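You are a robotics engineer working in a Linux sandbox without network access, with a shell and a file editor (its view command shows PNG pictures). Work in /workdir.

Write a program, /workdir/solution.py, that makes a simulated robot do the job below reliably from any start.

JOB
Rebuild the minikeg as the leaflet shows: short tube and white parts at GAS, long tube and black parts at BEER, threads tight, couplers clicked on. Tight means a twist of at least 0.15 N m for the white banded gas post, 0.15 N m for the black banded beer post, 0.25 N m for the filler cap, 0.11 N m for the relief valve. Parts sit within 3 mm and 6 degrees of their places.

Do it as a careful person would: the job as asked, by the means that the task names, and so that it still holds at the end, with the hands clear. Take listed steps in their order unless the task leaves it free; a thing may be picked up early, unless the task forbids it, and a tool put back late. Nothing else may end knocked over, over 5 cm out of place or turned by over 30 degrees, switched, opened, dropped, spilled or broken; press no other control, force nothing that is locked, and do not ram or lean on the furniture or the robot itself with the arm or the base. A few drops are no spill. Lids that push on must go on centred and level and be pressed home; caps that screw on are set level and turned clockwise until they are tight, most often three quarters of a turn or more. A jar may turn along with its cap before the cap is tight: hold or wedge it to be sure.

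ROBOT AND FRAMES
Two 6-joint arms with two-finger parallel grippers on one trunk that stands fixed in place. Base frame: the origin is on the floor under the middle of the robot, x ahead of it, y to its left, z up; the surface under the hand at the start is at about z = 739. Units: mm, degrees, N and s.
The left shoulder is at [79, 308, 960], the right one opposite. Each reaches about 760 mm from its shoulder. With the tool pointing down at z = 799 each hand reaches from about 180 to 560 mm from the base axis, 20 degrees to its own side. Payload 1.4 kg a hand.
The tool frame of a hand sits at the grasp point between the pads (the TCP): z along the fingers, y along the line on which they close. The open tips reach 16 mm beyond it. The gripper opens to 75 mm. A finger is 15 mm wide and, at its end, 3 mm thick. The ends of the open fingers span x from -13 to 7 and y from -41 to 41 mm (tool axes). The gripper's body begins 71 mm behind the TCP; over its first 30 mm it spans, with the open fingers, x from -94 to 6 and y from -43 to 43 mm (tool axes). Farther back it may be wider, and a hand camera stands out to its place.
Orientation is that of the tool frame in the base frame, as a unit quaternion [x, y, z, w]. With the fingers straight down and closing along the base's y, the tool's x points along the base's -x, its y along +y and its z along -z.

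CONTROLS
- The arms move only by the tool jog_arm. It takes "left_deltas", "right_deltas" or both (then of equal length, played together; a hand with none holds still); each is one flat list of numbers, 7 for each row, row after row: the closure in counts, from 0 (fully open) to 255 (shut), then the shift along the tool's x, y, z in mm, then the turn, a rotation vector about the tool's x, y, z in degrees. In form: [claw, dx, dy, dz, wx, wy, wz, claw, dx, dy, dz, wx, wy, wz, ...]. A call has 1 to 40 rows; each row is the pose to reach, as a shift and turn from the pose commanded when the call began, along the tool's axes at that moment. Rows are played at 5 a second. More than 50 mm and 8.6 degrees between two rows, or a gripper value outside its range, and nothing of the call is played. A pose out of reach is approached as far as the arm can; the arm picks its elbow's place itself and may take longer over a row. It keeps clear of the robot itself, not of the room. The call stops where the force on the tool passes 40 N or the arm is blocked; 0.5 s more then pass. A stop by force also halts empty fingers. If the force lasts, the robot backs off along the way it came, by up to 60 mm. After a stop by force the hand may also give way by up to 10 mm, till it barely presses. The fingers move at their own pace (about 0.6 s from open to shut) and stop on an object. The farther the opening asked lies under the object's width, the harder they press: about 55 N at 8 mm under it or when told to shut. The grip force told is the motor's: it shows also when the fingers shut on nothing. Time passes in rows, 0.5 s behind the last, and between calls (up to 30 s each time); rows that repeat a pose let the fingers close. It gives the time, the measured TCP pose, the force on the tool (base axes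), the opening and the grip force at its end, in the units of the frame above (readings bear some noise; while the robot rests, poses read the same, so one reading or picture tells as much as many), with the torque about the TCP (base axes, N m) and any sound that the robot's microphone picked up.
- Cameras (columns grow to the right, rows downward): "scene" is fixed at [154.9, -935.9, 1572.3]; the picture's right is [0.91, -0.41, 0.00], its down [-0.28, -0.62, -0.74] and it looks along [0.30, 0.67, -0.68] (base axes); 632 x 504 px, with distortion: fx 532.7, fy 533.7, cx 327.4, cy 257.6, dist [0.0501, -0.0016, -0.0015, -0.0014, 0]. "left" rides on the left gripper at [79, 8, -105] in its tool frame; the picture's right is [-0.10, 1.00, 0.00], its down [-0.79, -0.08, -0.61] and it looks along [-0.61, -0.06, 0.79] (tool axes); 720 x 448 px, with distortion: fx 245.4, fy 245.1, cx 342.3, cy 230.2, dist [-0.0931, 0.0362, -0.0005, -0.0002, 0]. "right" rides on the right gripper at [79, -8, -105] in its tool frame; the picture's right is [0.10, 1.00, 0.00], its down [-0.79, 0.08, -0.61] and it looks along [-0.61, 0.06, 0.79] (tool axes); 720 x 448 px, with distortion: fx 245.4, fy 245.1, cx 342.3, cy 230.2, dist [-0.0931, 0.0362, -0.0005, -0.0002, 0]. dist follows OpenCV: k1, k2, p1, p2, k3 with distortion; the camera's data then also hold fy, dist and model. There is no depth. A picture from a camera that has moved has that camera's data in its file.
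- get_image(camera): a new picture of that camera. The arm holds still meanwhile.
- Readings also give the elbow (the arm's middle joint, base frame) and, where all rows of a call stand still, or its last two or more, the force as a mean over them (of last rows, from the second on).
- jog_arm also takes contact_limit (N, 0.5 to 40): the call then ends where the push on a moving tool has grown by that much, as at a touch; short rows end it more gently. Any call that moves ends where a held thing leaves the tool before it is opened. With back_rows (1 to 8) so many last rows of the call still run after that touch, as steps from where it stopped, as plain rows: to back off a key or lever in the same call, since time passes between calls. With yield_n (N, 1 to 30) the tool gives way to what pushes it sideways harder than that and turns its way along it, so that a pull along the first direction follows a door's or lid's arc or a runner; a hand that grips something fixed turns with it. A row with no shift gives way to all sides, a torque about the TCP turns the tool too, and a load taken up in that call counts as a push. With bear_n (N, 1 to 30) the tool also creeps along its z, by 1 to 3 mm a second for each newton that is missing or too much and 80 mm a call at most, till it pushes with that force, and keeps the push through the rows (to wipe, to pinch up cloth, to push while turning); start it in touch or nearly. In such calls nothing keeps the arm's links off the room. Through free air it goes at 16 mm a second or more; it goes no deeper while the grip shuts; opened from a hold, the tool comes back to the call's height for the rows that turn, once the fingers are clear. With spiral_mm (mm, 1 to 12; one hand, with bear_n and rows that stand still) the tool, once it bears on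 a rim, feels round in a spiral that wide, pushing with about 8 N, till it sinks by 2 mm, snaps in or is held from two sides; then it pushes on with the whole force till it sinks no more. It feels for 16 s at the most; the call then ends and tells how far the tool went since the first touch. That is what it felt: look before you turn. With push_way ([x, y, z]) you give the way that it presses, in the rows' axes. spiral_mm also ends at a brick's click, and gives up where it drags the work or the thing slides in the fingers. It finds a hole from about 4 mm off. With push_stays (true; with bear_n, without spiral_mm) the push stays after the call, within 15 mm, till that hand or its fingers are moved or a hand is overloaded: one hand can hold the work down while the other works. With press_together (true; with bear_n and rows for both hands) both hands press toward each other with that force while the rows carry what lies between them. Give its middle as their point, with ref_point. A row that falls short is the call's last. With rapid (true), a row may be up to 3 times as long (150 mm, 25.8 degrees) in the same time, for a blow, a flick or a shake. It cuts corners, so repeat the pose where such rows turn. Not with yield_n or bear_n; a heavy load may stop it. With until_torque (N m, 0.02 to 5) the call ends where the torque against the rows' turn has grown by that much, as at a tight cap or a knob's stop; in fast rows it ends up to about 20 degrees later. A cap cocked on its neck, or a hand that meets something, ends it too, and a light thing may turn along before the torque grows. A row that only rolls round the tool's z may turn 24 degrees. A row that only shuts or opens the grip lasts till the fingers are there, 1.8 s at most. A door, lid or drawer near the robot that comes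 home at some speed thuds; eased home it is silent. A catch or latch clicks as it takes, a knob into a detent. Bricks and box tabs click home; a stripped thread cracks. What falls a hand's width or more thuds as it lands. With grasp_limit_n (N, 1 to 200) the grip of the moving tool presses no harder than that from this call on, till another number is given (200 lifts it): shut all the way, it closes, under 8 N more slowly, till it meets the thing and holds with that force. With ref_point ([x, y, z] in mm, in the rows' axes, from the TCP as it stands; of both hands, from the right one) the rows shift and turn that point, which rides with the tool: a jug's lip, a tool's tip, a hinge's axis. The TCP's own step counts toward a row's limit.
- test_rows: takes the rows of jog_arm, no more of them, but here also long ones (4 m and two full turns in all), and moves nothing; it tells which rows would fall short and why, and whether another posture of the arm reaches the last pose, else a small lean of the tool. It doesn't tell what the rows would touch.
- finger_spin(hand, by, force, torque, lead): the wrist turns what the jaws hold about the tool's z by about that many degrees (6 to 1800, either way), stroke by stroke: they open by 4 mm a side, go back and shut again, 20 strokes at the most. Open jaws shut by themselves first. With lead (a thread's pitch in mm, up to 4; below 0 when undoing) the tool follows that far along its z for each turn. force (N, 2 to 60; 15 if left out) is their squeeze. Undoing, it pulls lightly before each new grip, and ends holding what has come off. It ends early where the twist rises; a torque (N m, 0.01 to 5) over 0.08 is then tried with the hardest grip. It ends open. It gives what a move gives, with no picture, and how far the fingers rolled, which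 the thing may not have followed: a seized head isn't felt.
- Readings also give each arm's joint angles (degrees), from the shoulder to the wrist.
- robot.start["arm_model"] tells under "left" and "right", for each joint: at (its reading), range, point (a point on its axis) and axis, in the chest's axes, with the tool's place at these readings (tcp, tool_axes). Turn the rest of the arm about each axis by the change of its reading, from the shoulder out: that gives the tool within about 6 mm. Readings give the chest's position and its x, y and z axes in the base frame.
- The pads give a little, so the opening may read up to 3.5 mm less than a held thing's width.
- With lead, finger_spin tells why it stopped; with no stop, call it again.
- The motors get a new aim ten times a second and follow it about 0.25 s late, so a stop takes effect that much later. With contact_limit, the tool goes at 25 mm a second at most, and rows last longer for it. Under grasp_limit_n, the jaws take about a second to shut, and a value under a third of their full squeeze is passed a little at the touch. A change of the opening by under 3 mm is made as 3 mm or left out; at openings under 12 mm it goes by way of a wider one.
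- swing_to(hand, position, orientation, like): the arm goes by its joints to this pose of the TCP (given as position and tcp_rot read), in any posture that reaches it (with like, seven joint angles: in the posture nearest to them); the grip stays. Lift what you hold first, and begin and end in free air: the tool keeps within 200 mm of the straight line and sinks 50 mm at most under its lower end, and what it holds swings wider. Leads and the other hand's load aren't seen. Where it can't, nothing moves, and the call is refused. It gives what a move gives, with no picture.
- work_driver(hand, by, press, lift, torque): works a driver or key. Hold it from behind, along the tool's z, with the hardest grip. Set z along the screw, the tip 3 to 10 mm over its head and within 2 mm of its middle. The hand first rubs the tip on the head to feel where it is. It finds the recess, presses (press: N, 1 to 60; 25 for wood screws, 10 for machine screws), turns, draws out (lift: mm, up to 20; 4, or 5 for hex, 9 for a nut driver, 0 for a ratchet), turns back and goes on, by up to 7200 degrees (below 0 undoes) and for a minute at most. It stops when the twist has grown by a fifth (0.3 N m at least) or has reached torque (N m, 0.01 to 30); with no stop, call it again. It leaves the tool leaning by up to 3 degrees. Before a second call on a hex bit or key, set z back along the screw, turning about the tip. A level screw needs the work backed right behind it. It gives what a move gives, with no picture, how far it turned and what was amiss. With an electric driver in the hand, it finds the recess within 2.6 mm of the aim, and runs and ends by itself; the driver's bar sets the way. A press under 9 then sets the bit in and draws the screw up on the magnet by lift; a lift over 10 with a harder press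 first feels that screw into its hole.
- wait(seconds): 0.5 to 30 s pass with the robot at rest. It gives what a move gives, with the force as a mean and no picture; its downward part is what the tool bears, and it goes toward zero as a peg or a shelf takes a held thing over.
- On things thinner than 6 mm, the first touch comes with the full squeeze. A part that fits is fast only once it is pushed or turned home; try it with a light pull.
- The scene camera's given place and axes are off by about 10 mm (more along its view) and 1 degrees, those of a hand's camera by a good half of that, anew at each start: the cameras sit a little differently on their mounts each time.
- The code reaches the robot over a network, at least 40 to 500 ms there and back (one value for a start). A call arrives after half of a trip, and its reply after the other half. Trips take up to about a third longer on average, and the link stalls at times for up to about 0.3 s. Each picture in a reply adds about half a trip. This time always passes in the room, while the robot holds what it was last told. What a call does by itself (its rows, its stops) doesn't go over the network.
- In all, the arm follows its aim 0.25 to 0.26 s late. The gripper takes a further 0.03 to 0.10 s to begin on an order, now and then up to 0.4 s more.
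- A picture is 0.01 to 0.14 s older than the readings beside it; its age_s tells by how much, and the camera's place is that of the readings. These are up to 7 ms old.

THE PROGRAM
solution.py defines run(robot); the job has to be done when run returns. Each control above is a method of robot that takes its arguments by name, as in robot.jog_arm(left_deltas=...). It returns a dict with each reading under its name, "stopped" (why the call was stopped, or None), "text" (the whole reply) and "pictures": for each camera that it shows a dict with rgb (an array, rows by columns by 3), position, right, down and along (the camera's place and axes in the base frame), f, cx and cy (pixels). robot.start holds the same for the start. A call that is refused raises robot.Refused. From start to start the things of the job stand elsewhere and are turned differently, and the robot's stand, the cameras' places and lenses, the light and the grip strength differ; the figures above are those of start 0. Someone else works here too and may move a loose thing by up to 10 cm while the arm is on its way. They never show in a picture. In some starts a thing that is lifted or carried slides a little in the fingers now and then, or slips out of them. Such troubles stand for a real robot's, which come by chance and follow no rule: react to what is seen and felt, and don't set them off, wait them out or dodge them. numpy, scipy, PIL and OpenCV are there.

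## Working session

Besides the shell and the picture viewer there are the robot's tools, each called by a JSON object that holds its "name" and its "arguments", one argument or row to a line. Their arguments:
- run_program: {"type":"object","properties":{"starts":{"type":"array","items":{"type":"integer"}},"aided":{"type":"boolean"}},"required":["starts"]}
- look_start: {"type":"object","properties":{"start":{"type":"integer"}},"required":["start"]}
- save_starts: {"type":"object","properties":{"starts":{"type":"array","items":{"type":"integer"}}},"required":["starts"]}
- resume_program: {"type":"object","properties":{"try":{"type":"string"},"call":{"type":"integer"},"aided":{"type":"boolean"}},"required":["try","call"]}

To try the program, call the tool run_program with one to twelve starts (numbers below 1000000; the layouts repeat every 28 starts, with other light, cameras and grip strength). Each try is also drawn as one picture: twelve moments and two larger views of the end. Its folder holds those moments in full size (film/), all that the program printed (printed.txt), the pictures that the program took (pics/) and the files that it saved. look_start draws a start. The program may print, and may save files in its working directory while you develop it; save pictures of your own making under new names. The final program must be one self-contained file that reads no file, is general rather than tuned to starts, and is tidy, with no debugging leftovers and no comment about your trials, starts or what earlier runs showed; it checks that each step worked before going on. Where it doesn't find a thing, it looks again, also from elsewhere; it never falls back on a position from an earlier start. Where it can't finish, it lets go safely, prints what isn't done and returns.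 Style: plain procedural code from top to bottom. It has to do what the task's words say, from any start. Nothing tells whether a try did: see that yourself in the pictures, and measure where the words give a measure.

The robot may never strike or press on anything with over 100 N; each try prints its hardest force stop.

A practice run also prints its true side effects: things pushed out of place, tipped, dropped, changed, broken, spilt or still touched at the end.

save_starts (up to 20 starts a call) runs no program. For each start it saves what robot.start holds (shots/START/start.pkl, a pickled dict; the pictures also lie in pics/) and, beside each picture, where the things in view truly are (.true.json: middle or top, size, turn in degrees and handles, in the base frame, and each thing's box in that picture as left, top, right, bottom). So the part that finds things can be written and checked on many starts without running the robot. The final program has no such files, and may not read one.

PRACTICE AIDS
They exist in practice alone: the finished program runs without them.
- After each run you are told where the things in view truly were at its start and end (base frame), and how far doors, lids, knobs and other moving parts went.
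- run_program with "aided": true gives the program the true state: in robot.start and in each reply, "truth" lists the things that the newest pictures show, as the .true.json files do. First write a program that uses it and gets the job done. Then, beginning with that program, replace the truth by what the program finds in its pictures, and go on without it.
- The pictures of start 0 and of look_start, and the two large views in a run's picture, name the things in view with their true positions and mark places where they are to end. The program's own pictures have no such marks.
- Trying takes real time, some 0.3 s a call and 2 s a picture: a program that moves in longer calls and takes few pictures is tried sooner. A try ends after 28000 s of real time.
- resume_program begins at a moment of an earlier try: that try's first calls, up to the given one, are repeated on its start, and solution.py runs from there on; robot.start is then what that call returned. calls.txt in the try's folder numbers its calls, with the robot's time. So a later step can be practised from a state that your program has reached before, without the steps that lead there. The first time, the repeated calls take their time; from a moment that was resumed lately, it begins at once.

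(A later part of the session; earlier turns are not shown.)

```bash
cd /workdir && ls && wc -l src/*.py && cat dev/mk.sh && cat dev/m9.py && cat dev/harness.py
```

```text
__pycache__
dev
pics
runs
shots
solution.py
src
start0
tmp
   155 src/10_geometry.py
    96 src/20_hand.py
   146 src/30_edges.py
   118 src/35_parts.py
   138 src/40_keg.py
   320 src/50_motion.py
   164 src/60_survey.py
   350 src/65_find.py
    72 src/68_close.py
   340 src/70_pick.py
   300 src/80_place.py
   109 src/90_job.py
  2308 total
#!/bin/bash
# usage: mk.sh main.py
cd /workdir; cat src/*.py dev/harness.py $1 > solution.py; python3 -m py_compile solution.py && wc -l solution.py
def main(robot): job(robot)

# ================= dev harness
import pickle, time, os, traceback, copy
np.set_printoptions(precision=2, suppress=True, linewidth=170)
LOG = dict(views=[], calls=[], notes=[], n=0)
class Proxy:
    def __init__(s, robot): s.r = robot; s.start = robot.start; s.Refused = robot.Refused
    def __getattr__(s, name):
        def f(**kw):
            LOG['n'] += 1
            r = getattr(s.r, name)(**kw)
            if r.get('truth'): LOG['truth'] = r['truth']
            LOG['calls'].append(dict(n=LOG['n'], name=name, kw={k: (v if 'deltas' not in k else len(v) // 7) for k, v in kw.items()}, r={k: v for k, v in r.items() if k != 'pictures'}, aim={h: arms[h]['aim'] for h in HANDS}))
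            return r
        return f
_look = look
def look(name):
    v = _look(name)
    v['n'] = LOG['n']; v['truth'] = LOG.get('truth')
    LOG['views'].append(dict({k: x for k, x in v.items() if k not in ('rgb', 'hulls')}, errors=copy.deepcopy(errors), keg=copy.deepcopy(keg), held={h: copy.deepcopy(arms[h]['held']) for h in HANDS}))
    return v
def note(*a):
    t = '%4d %6.1f ' % (LOG['n'], robot_link['readings']['clock']) + ' '.join(('%.2f' % x) if isinstance(x, float) else str(x) for x in a)
    open('notes.txt', 'a').write(t + '\n')
STATE = ('errors', 'keg', 'sightings', 'arms', 'obstacles', 'parts', 'progress', 'first_views', 'tints', 'room')
def checkpoint(tag):
    st = {k: globals()[k] for k in STATE if k in globals()}
    st['first_views'] = {k: dict(v, rgb=np.zeros(v['rgb'].shape[:2] + (0,))) for k, v in first_views.items()}
    pickle.dump((LOG['n'], st), open('ck_%s.pkl' % tag, 'wb')); note('CHECKPOINT', tag)
    pickle.dump(LOG, open('log.pkl', 'wb'))
def restore(path, robot=None):
    n, st = pickle.load(open(path, 'rb'))
    for k, v in st.items():
        g = globals()[k]; g.clear(); (g.update if isinstance(g, dict) else g.extend)(v)
    LOG['n'] = n
    if robot is not None:
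        robot_link['robot'] = robot
        robot_link['readings'] = [c['r'] for c in pickle.load(open(os.path.dirname(path) + '/log.pkl', 'rb'))['calls'] if c['n'] <= n and 'clock' in c['r']][-1]
job=run
def run(robot):
    t0 = time.process_time(); t1 = time.time()
    try:
        main(Proxy(robot))
    except Exception:
        print(traceback.format_exc()[-1500:])
    checkpoint('end')
    import resource; print('cpu %.0f real %.0f calls %d MB %d' % (time.process_time() - t0, time.time() - t1, LOG['n'], resource.getrusage(0).ru_maxrss/1024))
KIND={'short gas tube':'short tube','long beer tube':'long tube','poppet valve':'poppet','white banded gas post':'gas post','black banded beer post':'beer post','sealing ring':'ring','filler cap':'cap','relief valve':'valve','gas coupler':'gas coupler','beer coupler':'beer coupler'}
def truth_frame(th):
    k=[t for t in th if t['name']=='minikeg'][0]
    return inverse(pose(rz(k['yaw']),np.array(k['centre'])+[0,0,LID_HEIGHT-75]))
def map_from_truth(views):
    th={}
    for c in LOG['calls']:
        for t in c['r'].get('truth') or []: th[t['name'],tuple(np.round(np.array(t['centre'])/8)) if 'poppet' in t['name'] else 0]=t
    th=list(th.values()); F=keg['pose']@truth_frame(th)
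    for t in th:
        if t['name'] in KIND:
            k=KIND[t['name']]; mk=lambda yaw: F@pose(rz(yaw)@ry(t['tilt']),t['centre'])@shift(-Z*length_of(k)/2)
            T=mk(t['yaw'])
            if t['tilt']>45 and k in ('valve','poppet','short tube'):
                vs=sorted(views,key=lambda v:-coverage(v,middle_of(k,T)+corners((-20,20),(-20,20),[0])).min())[:4]
                T=max([fit_part(vs,k,mk(y),[1.5,1.5,1,1,1,6],(4,2)) for y in range(0,360,15)],key=lambda f:f['match'])['pose']
            put_down_on_map(k+('2' if k in parts else ''),k,T)
        elif t['name']!='minikeg': obstacles[t['name']]=(F@pose(rz(t['yaw']),t['centre']),np.array(t['size'])/2)
    del obstacles['unseen'],obstacles['beyond']
    obstacles['bench']=(shift((500,0,bench_z()-100)),(900,1500,100))
def tell(*kinds):
    th=LOG.get('truth')
    if not th: return
    if not [t for t in th if t['name']=='minikeg']: return note('no keg in truth')
    F=truth_frame(th)
    for t in th:
        if KIND.get(t['name']) in kinds and norm(apply(F,t['centre'])[:2])<85: note('TRUTH',t['name'],apply(F,t['centre'])-Z*length_of(KIND[t['name']])/2,'tilt',t['tilt'],'yaw',t['yaw'])
        if t['name']=='minikeg' and 'keg' in kinds: note('TRUTH keg',t['centre'],t['yaw'])
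def sounds(r): return [l for l in r['text'].split('\n') if not l.startswith(('left','right','chest','clock','stopped'))]
def peek(hand,*kind): look(hand); tell(*kind)
def where(hand,place,tag=''):
    P=inverse(on_keg(place,0))@tool(hand)@arms[hand]['held']['grip']; r=robot_link['readings']
    note(tag,'tip',P[:3,3],'axis',np.degrees(P[:2,2]),'F',r[hand+'_force'],'w',gap(hand),r['stopped'],sounds(r))
_search_part=search_part
def search_part(views,kind,T,spread,pivot=None):
    f=_search_part(views,kind,T,spread,pivot)
    LOG.setdefault('fits',[]).append(dict(n=LOG['n'],views=[(v['n'],v['camera']) for v in views],kind=kind,start=T,spread=spread,pivot=pivot,fit=dict(pose=f[0],match=f[1])))
    return f
def versus(kind,P):
    th=LOG.get('truth')
    if not th or not [t for t in th if t['name']=='minikeg']: return
    F=truth_frame(th); P=inverse(keg['pose'])@P; m=middle_of(kind,P)
    ts=[t for t in th if KIND.get(t['name'])==kind]
    if ts:
        t=min(ts,key=lambda t:norm(apply(F,t['centre'])-m)); note('  versus',kind,'end',P[:3,3],'tilt %.0f/%d'%(angle(P[:3,2],Z),t['tilt']),'err',m-apply(F,t['centre']))
NAMES=['short tube','long tube','gas poppet','beer poppet','gas post','beer post','ring','cap','valve','gas coupler','beer coupler']
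def check_map():
    if 'truth' not in LOG: return
    th={}
    for c in LOG['calls']:
        for t in c['r'].get('truth') or []: th[t['name'],tuple(np.round(np.array(t['centre'])/8)) if 'poppet' in t['name'] else 0]=t
    th=list(th.values()); F=keg['pose']@truth_frame(th)
    o=['%s %.0f'%(n[:7],min(norm(apply(F,t['centre'])-middle_of(p['kind'],p['pose'])) for t in th if KIND.get(t['name'])==p['kind'])) for n,p in parts.items()]
    note('MAP',*o)
```

```bash
cd /workdir && cat src/10_geometry.py src/20_hand.py src/30_edges.py src/35_parts.py
```

```text
import itertools

import cv2
import numpy as np
from scipy.spatial import ConvexHull
from scipy.spatial.transform import Rotation

HANDS = ("left", "right")
OTHER = {"left": "right", "right": "left"}
MIRROR = {"left": -1, "right": 1}
X, Y, Z = np.eye(3)
RANDOM = np.random.default_rng(0)


# ---------------------------------------------------------------- geometry

def unit(v):
    v = np.asarray(v, float)
    return v / (np.linalg.norm(v, axis=-1, keepdims=True) + 1e-12)


def norm(v):
    return np.linalg.norm(v, axis=-1)


def cos_sin(degrees):
    return np.cos(np.radians(degrees)), np.sin(np.radians(degrees))


def rx(degrees):
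    c, s = cos_sin(degrees)
    return np.array([[1, 0, 0], [0, c, -s], [0, s, c]])


def ry(degrees):
    c, s = cos_sin(degrees)
    return np.array([[c, 0, s], [0, 1, 0], [-s, 0, c]])


def rz(degrees):
    c, s = cos_sin(degrees)
    return np.array([[c, -s, 0], [s, c, 0], [0, 0, 1]])


def pose(R=np.eye(3), p=(0, 0, 0)):
    T = np.eye(4)
    T[:3, :3], T[:3, 3] = R, p
    return T


def shift(p):
    return pose(p=p)


def inverse(T):
    return pose(T[:3, :3].T, -T[:3, :3].T @ T[:3, 3])


def apply(T, points):
    return np.asarray(points, float) @ T[:3, :3].T + T[:3, 3]


def from_step(step):
    """The pose for a shift in mm and a rotation vector in degrees."""
    return pose(cv2.Rodrigues(np.radians(np.asarray(step[3:], float)))[0], step[:3])


def to_step(T):
    return np.r_[T[:3, 3], Rotation.from_matrix(T[:3, :3]).as_rotvec(degrees=True)]


def heading(v):
    return np.degrees(np.arctan2(v[1], v[0]))


def angle(a, b):
    return np.degrees(np.arccos(np.clip(unit(a) @ unit(b), -1, 1)))


def wrap(degrees):
    return (degrees + 180) % 360 - 180


def turn_onto(a, b):
    """The least rotation that takes direction a to direction b."""
    return from_step(np.r_[0, 0, 0, unit(np.cross(a, b)) * angle(a, b)])[:3, :3]


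def turned_about(spot, degrees, T):
    return shift(spot) @ pose(rz(degrees)) @ shift(-spot) @ T


def corners(xs, ys, zs):
    return np.array(list(itertools.product(xs, ys, zs)), float)


# ---------------------------------------------------------------- kinematics

# Joint angles are counted as on the right arm; the left arm is its mirror image.
ARM_BASE = {"left": np.array([60, 300, 960.0]), "right": np.array([60, -300, 960.0])}
SHOULDER, UPPER_ARM, FOREARM, FOREARM_BEND, WRIST = 20.0, 264.0, 252.24, 13.76, 74.0
WRIST_TO_TCP = np.array([44.0, 0.0, 166.4])
JOINT_MIN = np.array([-120, -45, 26, -88, -80, -118.0])
JOINT_MAX = np.array([120, 118, 172, 88, 80, 118.0])
LINK_WEIGHTS = np.array([14.4, 9.6, 4.6, 3.9, 6.9])


def chain(hand, q):
    """The tool's pose, and a point and the axis of each joint."""
    base = rz(q[0])
    shoulder = ARM_BASE[hand] + base[:, 0] * SHOULDER
    elbow = shoulder + base @ ry(q[1])[:, 2] * UPPER_ARM
    wrist = elbow + base @ ry(q[1] + q[2] - FOREARM_BEND)[:, 2] * FOREARM
    link = base @ ry(q[1] + q[2] + q[3])
    cuff = wrist + link[:, 2] * WRIST
    R = link @ rx(q[4]) @ rz(q[5])
    points = np.array([ARM_BASE[hand], shoulder, elbow, wrist, cuff, cuff])
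    axes = np.array([Z, base[:, 1], base[:, 1], base[:, 1], link[:, 0], R[:, 2]])
    return pose(R, cuff + R @ WRIST_TO_TCP), points, axes


def forward(hand, q):
    return chain(hand, q)[0]


def within_limits(q, margin):
    return np.all(q > JOINT_MIN + margin) and np.all(q < JOINT_MAX - margin)


def solve(hand, T):
    """Joint angles for a tool pose, or None if the arm is too short."""
    cuff = T[:3, 3] - T[:3, :3] @ WRIST_TO_TCP - ARM_BASE[hand]
    q1 = heading(cuff)
    R = rz(-q1) @ T[:3, :3]
    pitch = np.degrees(np.arctan2(R[0, 2], R[2, 2])) % 360
    q5 = np.degrees(np.arcsin(np.clip(-R[1, 2], -1, 1)))
    q6 = heading((ry(pitch) @ rx(q5)).T @ R[:, 0])
    c, s = cos_sin(pitch)
    out, up = np.hypot(*cuff[:2]) - SHOULDER - WRIST * s, cuff[2] - WRIST * c
    cosine = (out ** 2 + up ** 2 - UPPER_ARM ** 2 - FOREARM ** 2) / (2 * UPPER_ARM * FOREARM)
    if abs(cosine) >= 1:
        return None
    bend = np.arccos(cosine)
    q2 = np.degrees(np.arctan2(out, up) - np.arctan2(FOREARM * np.sin(bend), UPPER_ARM + FOREARM * cosine))
    q3 = np.degrees(bend) + FOREARM_BEND
    return np.array([q1, q2, q3, pitch - q2 - q3, q5, q6])


def gravity_torque(hand, q):
    T, points, axes = chain(hand, q)
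    middles = np.vstack([(points[1:4] + points[2:5]) / 2, points[4] + np.outer([30, 80], T[:3, 2])])
    arms = middles[None] - points[:, None]
    lever = arms[..., 0] * axes[:, 1:2] - arms[..., 1] * axes[:, 0:1]
    return np.triu(lever, -1) @ LINK_WEIGHTS / 1000


# ---------------------------------------------------------------- the hands and where they truly are

CAMERA_MOUNT = {"left": from_step([78.93, 7.53, -103.81, -28.44, -31.41, 91.75]),
                "right": from_step([78.15, -6.80, -104.14, -30.55, -27.73, 81.10])}
# Sections through a finger in tool axes: z, front x, back x, thickness.
FINGER = np.array([[16.3, 4.3, -10.8, 3.4], [6.3, 4.7, -19.8, 4.9], [-3.7, 5.1, -26.5, 6.2], [-13.7, 5.6, -32.9, 7.9],
                   [-23.7, 6.0, -39.3, 11.8], [-33.7, 6.4, -45.9, 15.4], [-43.7, 6.8, -53.2, 19.2], [-53.7, 7.2, -70.0, 22.6]])
# An arm's errors, six numbers each: joint offsets, joint sag per N m, the step of its foot, the step of its camera.
ERROR_MEAN = np.array([[0, 0.3, -0.3, 1, 0, 0], [0, 0.04, 0.1, 0.3, 0.3, 0], [0] * 6, [0] * 6])
ERROR_SPREAD = np.array([[1.2, 1, 1, 2.6, 2, 2.6], [0.001, 0.02, 0.08, 0.3, 0.3, 0.001], [3, 3, 3, 0.5, 1, 0.01],
                         [3.5, 3.5, 7.5, 0.45, 0.45, 0.45]])
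errors = {hand: ERROR_MEAN.copy() for hand in HANDS}


def tool_at(hand, q, error=None):
    """Where the tool truly is when the motors read q."""
    offset, sag, foot, _ = errors[hand] if error is None else error
    return shift(ARM_BASE[hand]) @ from_step(foot) @ shift(-ARM_BASE[hand]) @ forward(hand, q + offset + sag * gravity_torque(hand, q))


def joints_for(hand, T, margin=6.0):
    """What the motors read when the tool truly is at T, or None if that is out of reach."""
    offset, sag, foot, _ = errors[hand]
    q = solve(hand, shift(ARM_BASE[hand]) @ inverse(from_step(foot)) @ shift(-ARM_BASE[hand]) @ T)
    if q is None or not within_limits(q, margin - 8):
        return None
    q = q - offset - sag * gravity_torque(hand, q - offset)
    return q if within_limits(q, margin) else None


def mount(hand, error=None):
    return CAMERA_MOUNT[hand] @ from_step((errors[hand] if error is None else error)[3])


def finger_piece(first, last, side):
    return np.vstack([corners((front, back), (0, side * thick), [z]) for z, front, back, thick in FINGER[first:last + 1]])


# Convex pieces of a hand: the side of the finger that they ride on (0: none), and their corners.
HAND_PIECES = [(side, piece) for side in (-1, 1) for piece in
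               (finger_piece(0, 3, side), finger_piece(3, 7, side), corners((-94, 8), (0, side * 27), (-71, -53)))]
HAND_PIECES += [(0, corners((-94, 8), (-43, 43), (-101, -60))), (0, corners((-74, -14), (-30, 30), (-200, -101))),
                (0, corners((-14, 76), (-11, 11), (-128, -114))), (0, apply(pose(ry(-38), (87.5, 0, -118)), corners((-11, 11), (-19, 19), (-12, 12))))]
HAND_PLANES = [(side, np.unique(ConvexHull(piece).equations.round(5), axis=0)) for side, piece in HAND_PIECES]


def hand_hulls(tool, gap, margin):
    return [(tool @ shift(Y * side * gap / 2), planes, margin) for side, planes in HAND_PLANES]


def finger_outline(hand, gap):
    """The fingers' edges as the hand's own camera sees them."""
    rows = [line([7.5, MIRROR[hand] * -10 - 8, -60.2], [7.5, MIRROR[hand] * -10 + 8, -60.2], -1, 1.5)] if gap > 70 else []
    for side in (-1, 1):
        z, front, back, thick = FINGER.T
        outer = np.c_[front, side * (gap / 2 + thick), z]
        inner = np.c_[back, side * (gap / 2 + 1.3) + 0 * z, z]
        rows += [line(a, b, -side) for a, b in zip(outer, outer[1:])]
        rows += [line(a, b, side) for a, b in zip(inner, inner[1:-1]) if gap > 30]
        rows.append(line([front[0], side * (gap / 2 + 1.2) - 0.5, z[0]], [front[0], side * (gap / 2 + 1.2) + 0.5, z[0]], -1, 0.3))
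    return np.vstack(rows)


def make_view(name, picture, joints, gaps):
    """A picture together with the arms' state when it was taken."""
    U, _, V = np.linalg.svd(np.c_[picture["right"], picture["down"], picture["along"]])
    view = dict(name=name, rgb=np.array(picture["rgb"], np.uint8), camera=pose(U @ V, picture["position"]), cylinders=[],
                lens={key: np.asarray(picture[key], float) for key in ("f", "fy", "cx", "cy", "dist")}, q=joints, gap=gaps)
    view["brightness"] = float(np.median(view["rgb"][::8, ::8]))
    return place_view(view)


def place_view(view, margin=1.0):
    """Puts the view's camera and the hands that block it where the calibration says they were."""
    view["hulls"] = []
    for hand in HANDS:
        tool = tool_at(hand, view["q"][hand])
        if hand == view["name"]:
            view["camera"] = tool @ mount(hand)
            view["hulls"] += hand_hulls(tool, view["gap"][hand], margin / 2)[:-2]
        else:
            view["hulls"] += hand_hulls(tool, view["gap"][hand], margin)
    return view


def read_joints(hand, readings):
    """The motors' angles, sharpened by the tool pose that is read with them."""
    a, sign = readings[hand + "_joint angles"], MIRROR[hand]
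    q = np.array([sign * a[0], a[1], a[3], a[4], sign * (a[5] - 90), sign * a[6]])
    T, points, axes = chain(hand, q)
    J = np.r_[np.radians(np.cross(axes, T[:3, 3] - points)).T, axes.T, np.eye(6)]
    turn = Rotation.from_quat(readings[hand + "_tcp_rot"]) * Rotation.from_matrix(T[:3, :3].T)
    miss = np.r_[readings[hand + "_position"] - T[:3, 3], turn.as_rotvec(degrees=True), np.zeros(6)]
    return q + np.linalg.lstsq(J, miss, rcond=None)[0]


# ---------------------------------------------------------------- fitting outlines to pictures

def project(lens, camera, points):
    """Pixels of points; those behind the camera land far outside the picture."""
    local = (points - camera[:3, 3]) @ camera[:3, :3]
    depth = np.maximum(local[..., 2], 0.01)
    x, y = local[..., 0] / depth, local[..., 1] / depth
    k1, k2, p1, p2 = lens["dist"][:4]
    r = np.minimum(x * x + y * y, 6)
    scale = 1 + k1 * r + k2 * r * r + 2 * p1 * np.clip(y, -3, 3) + 2 * p2 * np.clip(x, -3, 3)
    return np.stack([lens["cx"] + lens["f"] * (x * scale + p2 * r), lens["cy"] + lens["fy"] * (y * scale + p1 * r)], -1)


def pixels(view, points):
    return project(view["lens"], view["camera"], np.asarray(points, float))


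def rays(view, uv):
    lens = view["lens"]
    K = np.array([[lens["f"], 0, lens["cx"]], [0, lens["fy"], lens["cy"]], [0, 0, 1]])
    flat = cv2.undistortPointsIter(np.asarray(uv, float).reshape(-1, 1, 2), K, lens["dist"], None, None, (3, 20, 1e-4))
    return unit(np.c_[flat[:, 0], np.ones(len(flat))] @ view["camera"][:3, :3].T)


def in_frame(view, uv, border=4):
    height, width = view["rgb"].shape[:2]
    return (uv.min(-1) > border) & (uv[..., 0] < width - 1 - border) & (uv[..., 1] < height - 1 - border)


def sample(image, uv, how=cv2.INTER_LINEAR):
    return cv2.remap(np.asarray(image, np.float32), np.clip(uv, -9, 3000).astype(np.float32), None, how, borderMode=cv2.BORDER_REPLICATE)


def behind_cylinder(points, eye, radius, low, high):
    """Which points an upright cylinder round the origin hides from the eye."""
    way = eye - points
    rise = np.where(np.abs(way[:, 2]) < 1e-6, 1e-6, way[:, 2])
    a, b = (low - points[:, 2]) / rise, (high - points[:, 2]) / rise
    first, last = np.maximum(np.minimum(a, b), 0), np.minimum(np.maximum(a, b), 1)
    nearest = -(points[:, :2] * way[:, :2]).sum(1) / ((way[:, :2] ** 2).sum(1) + 1e-9)
    nearest = np.clip(nearest, first, last)
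    return (last > first) & (norm(points[:, :2] + nearest[:, None] * way[:, :2]) < radius)


def behind_hull(points, eye, planes, margin):
    """Which points a convex body, grown by the margin, hides from the eye."""
    outside = points @ planes[:, :3].T + planes[:, 3] - margin
    rate = (eye - points) @ planes[:, :3].T + 1e-9
    crossing = -outside / rate
    return np.where(rate < 0, crossing, 0).max(1, initial=0) < np.where(rate > 0, crossing, 1).min(1, initial=1)


def visible(view, points):
    """Which points the view shows, given the hands and the round bodies that stand in the way."""
    eye = view["camera"][:3, 3]
    seen = in_frame(view, pixels(view, points))
    for T, planes, margin in view["hulls"]:
        back = inverse(T)
        seen &= ~behind_hull(apply(back, points), apply(back, eye), planes, margin)
    for T, radius, low, high in view["cylinders"]:
        back = inverse(T)
        seen &= ~behind_cylinder(apply(back, points), apply(back, eye), radius, low, high)
    return seen


def circle(radius, centre=(0, 0, 0), contrast=0, spacing=2.5):
    """Outline rows: point, tangent, contrast (1: darker inside, -1: lighter inside, 0: either)."""
    c, s = cos_sin(np.linspace(0, 360, max(8, int(2 * np.pi * radius / spacing)), endpoint=False))
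    return np.c_[np.c_[c, s, 0 * c] * radius + centre, -s, c, 0 * c, np.full(len(c), contrast)]


def line(a, b, contrast=0, spacing=2.5):
    a, b = np.asarray(a, float), np.asarray(b, float)
    n = max(1, int(round(norm(b - a) / spacing)))
    return np.c_[a + np.outer((np.arange(n) + 0.5) / n, b - a), np.tile(np.r_[unit(b - a), contrast], (n, 1))]


def moved_rows(T, rows):
    return np.c_[apply(T, rows[:, :3]), rows[:, 3:6] @ T[:3, :3].T, rows[:, 6]]


def find_edges(view, outline, T, moves, offsets):
    """For each visible outline point: how the moves shift it across the outline, and the edges met on that line."""
    rows = outline(apply(inverse(T), view["camera"][:3, 3]))
    rows = rows[visible(view, apply(T, rows[:, :3]))]
    if not len(rows):
        return np.zeros((0, len(moves))), np.zeros((0, len(offsets)))
    uv = pixels(view, apply(T, rows[:, :3]))
    along = pixels(view, apply(T, rows[:, :3] + 0.05 * rows[:, 3:6])) - uv
    across = unit(np.c_[-along[:, 1], along[:, 0]])
    shifts = [((pixels(view, apply(T @ from_step(move * 0.01), rows[:, :3])) - uv) * across).sum(1) * 100 for move in moves]
    stride = int(round(1 / (offsets[1] - offsets[0])))
    span = np.linspace(offsets[0] - 0.5, offsets[-1] + 0.5, len(offsets) + stride)
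    strip = sample(view["rgb"], uv[:, None] + across[:, None] * span[None, :, None], cv2.INTER_CUBIC)
    change = strip[:, stride:] - strip[:, :-stride]
    grey = change.mean(2)
    either = np.hypot(grey, 1.3 * norm(change - grey[..., None]))
    strength = np.where(rows[:, 6:] == 0, either, np.maximum(grey * rows[:, 6:], 0))
    peaks = np.zeros_like(strength)
    middle = strength[:, 1:-1]
    peaks[:, 1:-1] = middle * ((middle > strength[:, :-2]) & (middle >= strength[:, 2:]))
    return np.array(shifts).T, peaks ** 2 / (peaks ** 2 + (2 + 0.04 * min(view["brightness"], np.median(strip))) ** 2)


def fit_outline(views, outline, T, moves, reaches, tries=1500):
    """Moves the pose T till its outline lies on edges in the views.

    Each row of moves is one standard deviation of a freedom, in the axes of T; reaches are search widths in pixels.
    Gives the pose, the share of the outline that found an edge, the number of points seen, and the information matrix.
    """
    moves = np.asarray(moves, float)
    x = np.zeros(len(moves))
    for reach in reaches:
        offsets = np.arange(-reach, reach + 0.01, 0.25 if reach <= 4 else 0.5)
        found = [find_edges(view, outline, T @ from_step(x @ moves), moves, offsets) for view in views]
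        J, edges = np.vstack([f[0] for f in found]), np.vstack([f[1] for f in found])
        if len(J) < 8:
            return dict(pose=T, match=0.0, points=len(J), information=np.zeros((len(x), len(x))), moved=x)
        index = np.arange(len(J))
        pairs = (J[:, :, None] * J[:, None, :]).reshape(len(J), -1)

        def columns(steps):
            return np.clip(np.rint((steps @ J.T + reach) / (offsets[1] - offsets[0])), 0, len(offsets) - 1).astype(int)

        def merit(steps):
            return np.log(density + 0.25)[index, columns(steps)].sum(1) - ((steps + x) ** 2).sum(1)

        spread = np.linalg.inv(np.eye(len(x)) + J.T @ J / len(J) * len(x) * 4 / reach ** 2)
        steps = RANDOM.normal(size=(tries if reach > 2 else 1, len(x))) @ np.linalg.cholesky(spread).T
        steps[0] = 0
        for width in (max(reach / 6, 0.8), max(reach / 12, 0.55)):
            kernel = np.exp(-0.5 * ((offsets[:, None] - offsets) / width) ** 2)
            density = edges @ kernel
            target = (edges * offsets) @ kernel / (density + 1e-9)
            steps = steps[np.argsort(-merit(steps))[:24]]
            for _ in range(6):
                at = columns(steps)
                weight = (density / (density + 0.25))[index, at] / (2 * width ** 2)
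                H = (weight @ pairs).reshape(-1, len(x), len(x))
                steps = np.linalg.solve(H + np.eye(len(x)), ((weight * target[index, at]) @ J - x)[..., None])[..., 0]
        best = np.argmax(merit(steps))
        x = x + steps[best]
    match = np.minimum(density[index, columns(steps[best])], 1).mean()
    return dict(pose=T @ from_step(x @ moves), match=match, points=len(J), information=H[best], moved=x)


# ---------------------------------------------------------------- the parts' shapes

BENCH, STEEL, WHITE, BLACK, RED, BLUE, BRASS = range(7)


def tube_profile(length):
    return [(0, 3, STEEL), (0, 3.8, STEEL), (length - 2, 3.8, STEEL), (length - 2, 7, STEEL), (length, 7, STEEL), (length, 3.2, BLACK)]


def post_profile(colour):
    return [(0, 10, STEEL), (0, 12.9, STEEL), (19, 12.9, STEEL), (19, 11, colour), (25, 11, STEEL), (25, 9, STEEL),
            (39.5, 9, STEEL), (41, 7.5, STEEL), (41, 3.5, BLACK)]


def coupler_profile(colour):
    return [(0, 10, colour), (0, 14.7, colour), (12, 14.7, colour), (12, 13, colour), (32, 13, colour), (39, 8.5, colour),
            (39, 5, STEEL), (43.5, 5, STEEL), (43.5, 3.7, STEEL), (59, 3.7, STEEL), (59, 0, STEEL)]


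# Each part is turned round its z axis and mounted with z up. Rows: z, radius, and the material from there to the next row.
PROFILES = {kind: np.array(rows, float) for kind, rows in {
    "short tube": tube_profile(52), "long tube": tube_profile(130),
    "poppet": [(0, 0, STEEL), (0.4, 2, STEEL), (6, 2, STEEL), (6, 5.5, STEEL), (8.2, 5.5, STEEL), (8.2, 4.8, STEEL), (20, 4.8, RED),
               (20.5, 5.5, RED), (22.3, 5.5, RED), (22.8, 3, STEEL), (25.5, 3, STEEL), (27, 2, STEEL)],
    "gas post": post_profile(WHITE), "beer post": post_profile(BLACK),
    "ring": [(0, 22, RED), (0, 27.1, RED), (8, 27.1, RED), (8, 22, RED), (0, 22, BENCH)],
    "cap": [(0, 22, STEEL), (0, 26.8, STEEL), (22, 26.8, STEEL), (26, 26, STEEL), (28, 24, STEEL), (28, 5, BLACK)],
    "valve": [(0, 0, BRASS), (0.5, 3.9, BRASS), (8, 3.9, BRASS), (8, 10.4, BRASS), (23, 10.4, BRASS), (23, 8.1, BLUE), (29.5, 8.1, BLUE), (32, 5.5, BLUE)],
    "gas coupler": coupler_profile(WHITE), "beer coupler": coupler_profile(BLACK)}.items()}
# The tilt at which each part lies on its side.
LYING_TILT = {"short tube": 86.5, "long tube": 88.5, "poppet": 90, "gas post": 90, "beer post": 90, "valve": 90, "gas coupler": 94, "beer coupler": 94}
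# Heights of a part's lower end over the lid: where it meets the top of what is fitted, where it meets the mouth that it enters,
# where it is safe to let go, how far it is led down, where it comes to rest, and where it sits when it is fast.
HEIGHTS = {kind: dict(zip(("top", "mouth", "safe", "led", "rest", "seat"), row)) for kind, row in {
    "short tube": (15, 15, 11, -35, -35, -35), "long tube": (15, 15, 11, -113, -113, -113), "poppet": (17, 17, 13.5, 7.5, 9.5, 9.5),
    "gas post": (38, 15, 17, 8, 4.5, 0), "beer post": (38, 15, 17, 8, 4.5, 0), "ring": (23, 23, 22, 18, 0, 0), "cap": (23, 23, 20, 12, 14, 8.5),
    "valve": (36.5, 36.5, 34, 29.5, 31, 28), "gas coupler": (41, 41, 38, 25, 27, 26), "beer coupler": (41, 41, 38, 25, 27, 26)}.items()}


def kind_of(name):
    return "poppet" if "poppet" in name else name


def length_of(kind):
    return PROFILES[kind][:, 0].max()


def radius_of(kind):
    return PROFILES[kind][:, 1].max()


def middle_of(kind, T):
    return apply(T, Z * length_of(kind) / 2)


def bounds(kind, T):
    return T @ shift(Z * length_of(kind) / 2), (radius_of(kind), length_of(kind) / 2)


def skin(kind, spacing):
    """Rows of point, outward normal, area and material all over the part's surface."""
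    rows, profile = [], PROFILES[kind]
    if kind != "ring":
        profile = np.vstack([(0, 0, BLACK), profile, profile[-1] * [1, 0, 1]])
    for (z0, r0, material), (z1, r1, _) in zip(profile, profile[1:]):
        length = np.hypot(z1 - z0, r1 - r0)
        count = int(np.ceil(length / spacing))
        for share in (np.arange(count) + 0.5) / max(count, 1):
            r, out = r0 + share * (r1 - r0), circle(1, spacing=spacing / max(r0, r1))[:, :3]
            area = np.full(len(out), length / count * 2 * np.pi * r / len(out))
            rows.append(np.c_[out * r + Z * (z0 + share * (z1 - z0)), unit(out * (z1 - z0) + Z * (r0 - r1)), area, 0 * area + material])
    return np.vstack(rows)


SKINS = {kind: skin(kind, 1.5 + radius_of(kind) / 6) for kind in PROFILES}


def balls_of(kind, T):
    points = apply(T, skin(kind, 7)[:, :3])
    return np.c_[points, np.ones(len(points))]


def self_hidden(kind, points, eye):
    """Which of these points on the part its own body hides from the eye."""
    z, r, _ = PROFILES[kind].T
    way = eye - points + 1e-9
    share = np.c_[(z - points[:, 2:]) / way[:, 2:], -(points[:, :2] * way[:, :2]).sum(1) / (way[:, :2] ** 2).sum(1)]
    passing = norm(points[:, None, :2] + share[..., None] * way[:, None, :2])
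    solid = np.c_[np.tile(r, (len(points), 1)), np.interp(points[:, 2] + share[:, -1] * way[:, 2], z[:z.argmax() + 1], r[:z.argmax() + 1], 0, 0)]
    return ((share > 1e-6) & (passing < solid - 0.3) & (passing > (r[0] + 0.3 if kind == "ring" else -1))).any(1)


def part_outline(kind):
    """Gives the function that tells the part's outline as seen from an eye in its own frame."""
    z, r, _ = PROFILES[kind].T
    normals = unit(np.c_[np.diff(z), -np.diff(r)])
    spacing = 1.0 + radius_of(kind) / 20
    rims = [circle(radius, Z * height, 0, spacing) for height, radius in zip(z, r)]

    def outline(eye):
        def facing(points, k):
            way = eye - points
            return normals[k, 0] * (unit(points[:, :2]) * way[:, :2]).sum(1) + normals[k, 1] * way[:, 2] > 0

        rows = []
        for k, rim in enumerate(rims):
            sides = [facing(rim[:, :3], j) for j in (k - 1, k) if 0 <= j < len(normals)]
            if r[k] > 0:
                rows.append(rim[np.any(sides, axis=0)])
        for k, (out, up) in enumerate(normals):
            cosine = (r[k] - up * (eye[2] - z[k]) / max(out, 1e-6)) / (norm(eye[:2]) + 1e-6)
            for side in (-1, 1) if out > 0.1 and abs(cosine) < 1 else ():
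                way = rz(heading(eye) + side * np.degrees(np.arccos(cosine)))[:, 0]
                rows.append(line(way * r[k] + Z * z[k], way * r[k + 1] + Z * z[k + 1], 0, spacing))
        rows = np.vstack(rows)
        return rows[~self_hidden(kind, rows[:, :3], eye)]
    return outline
```

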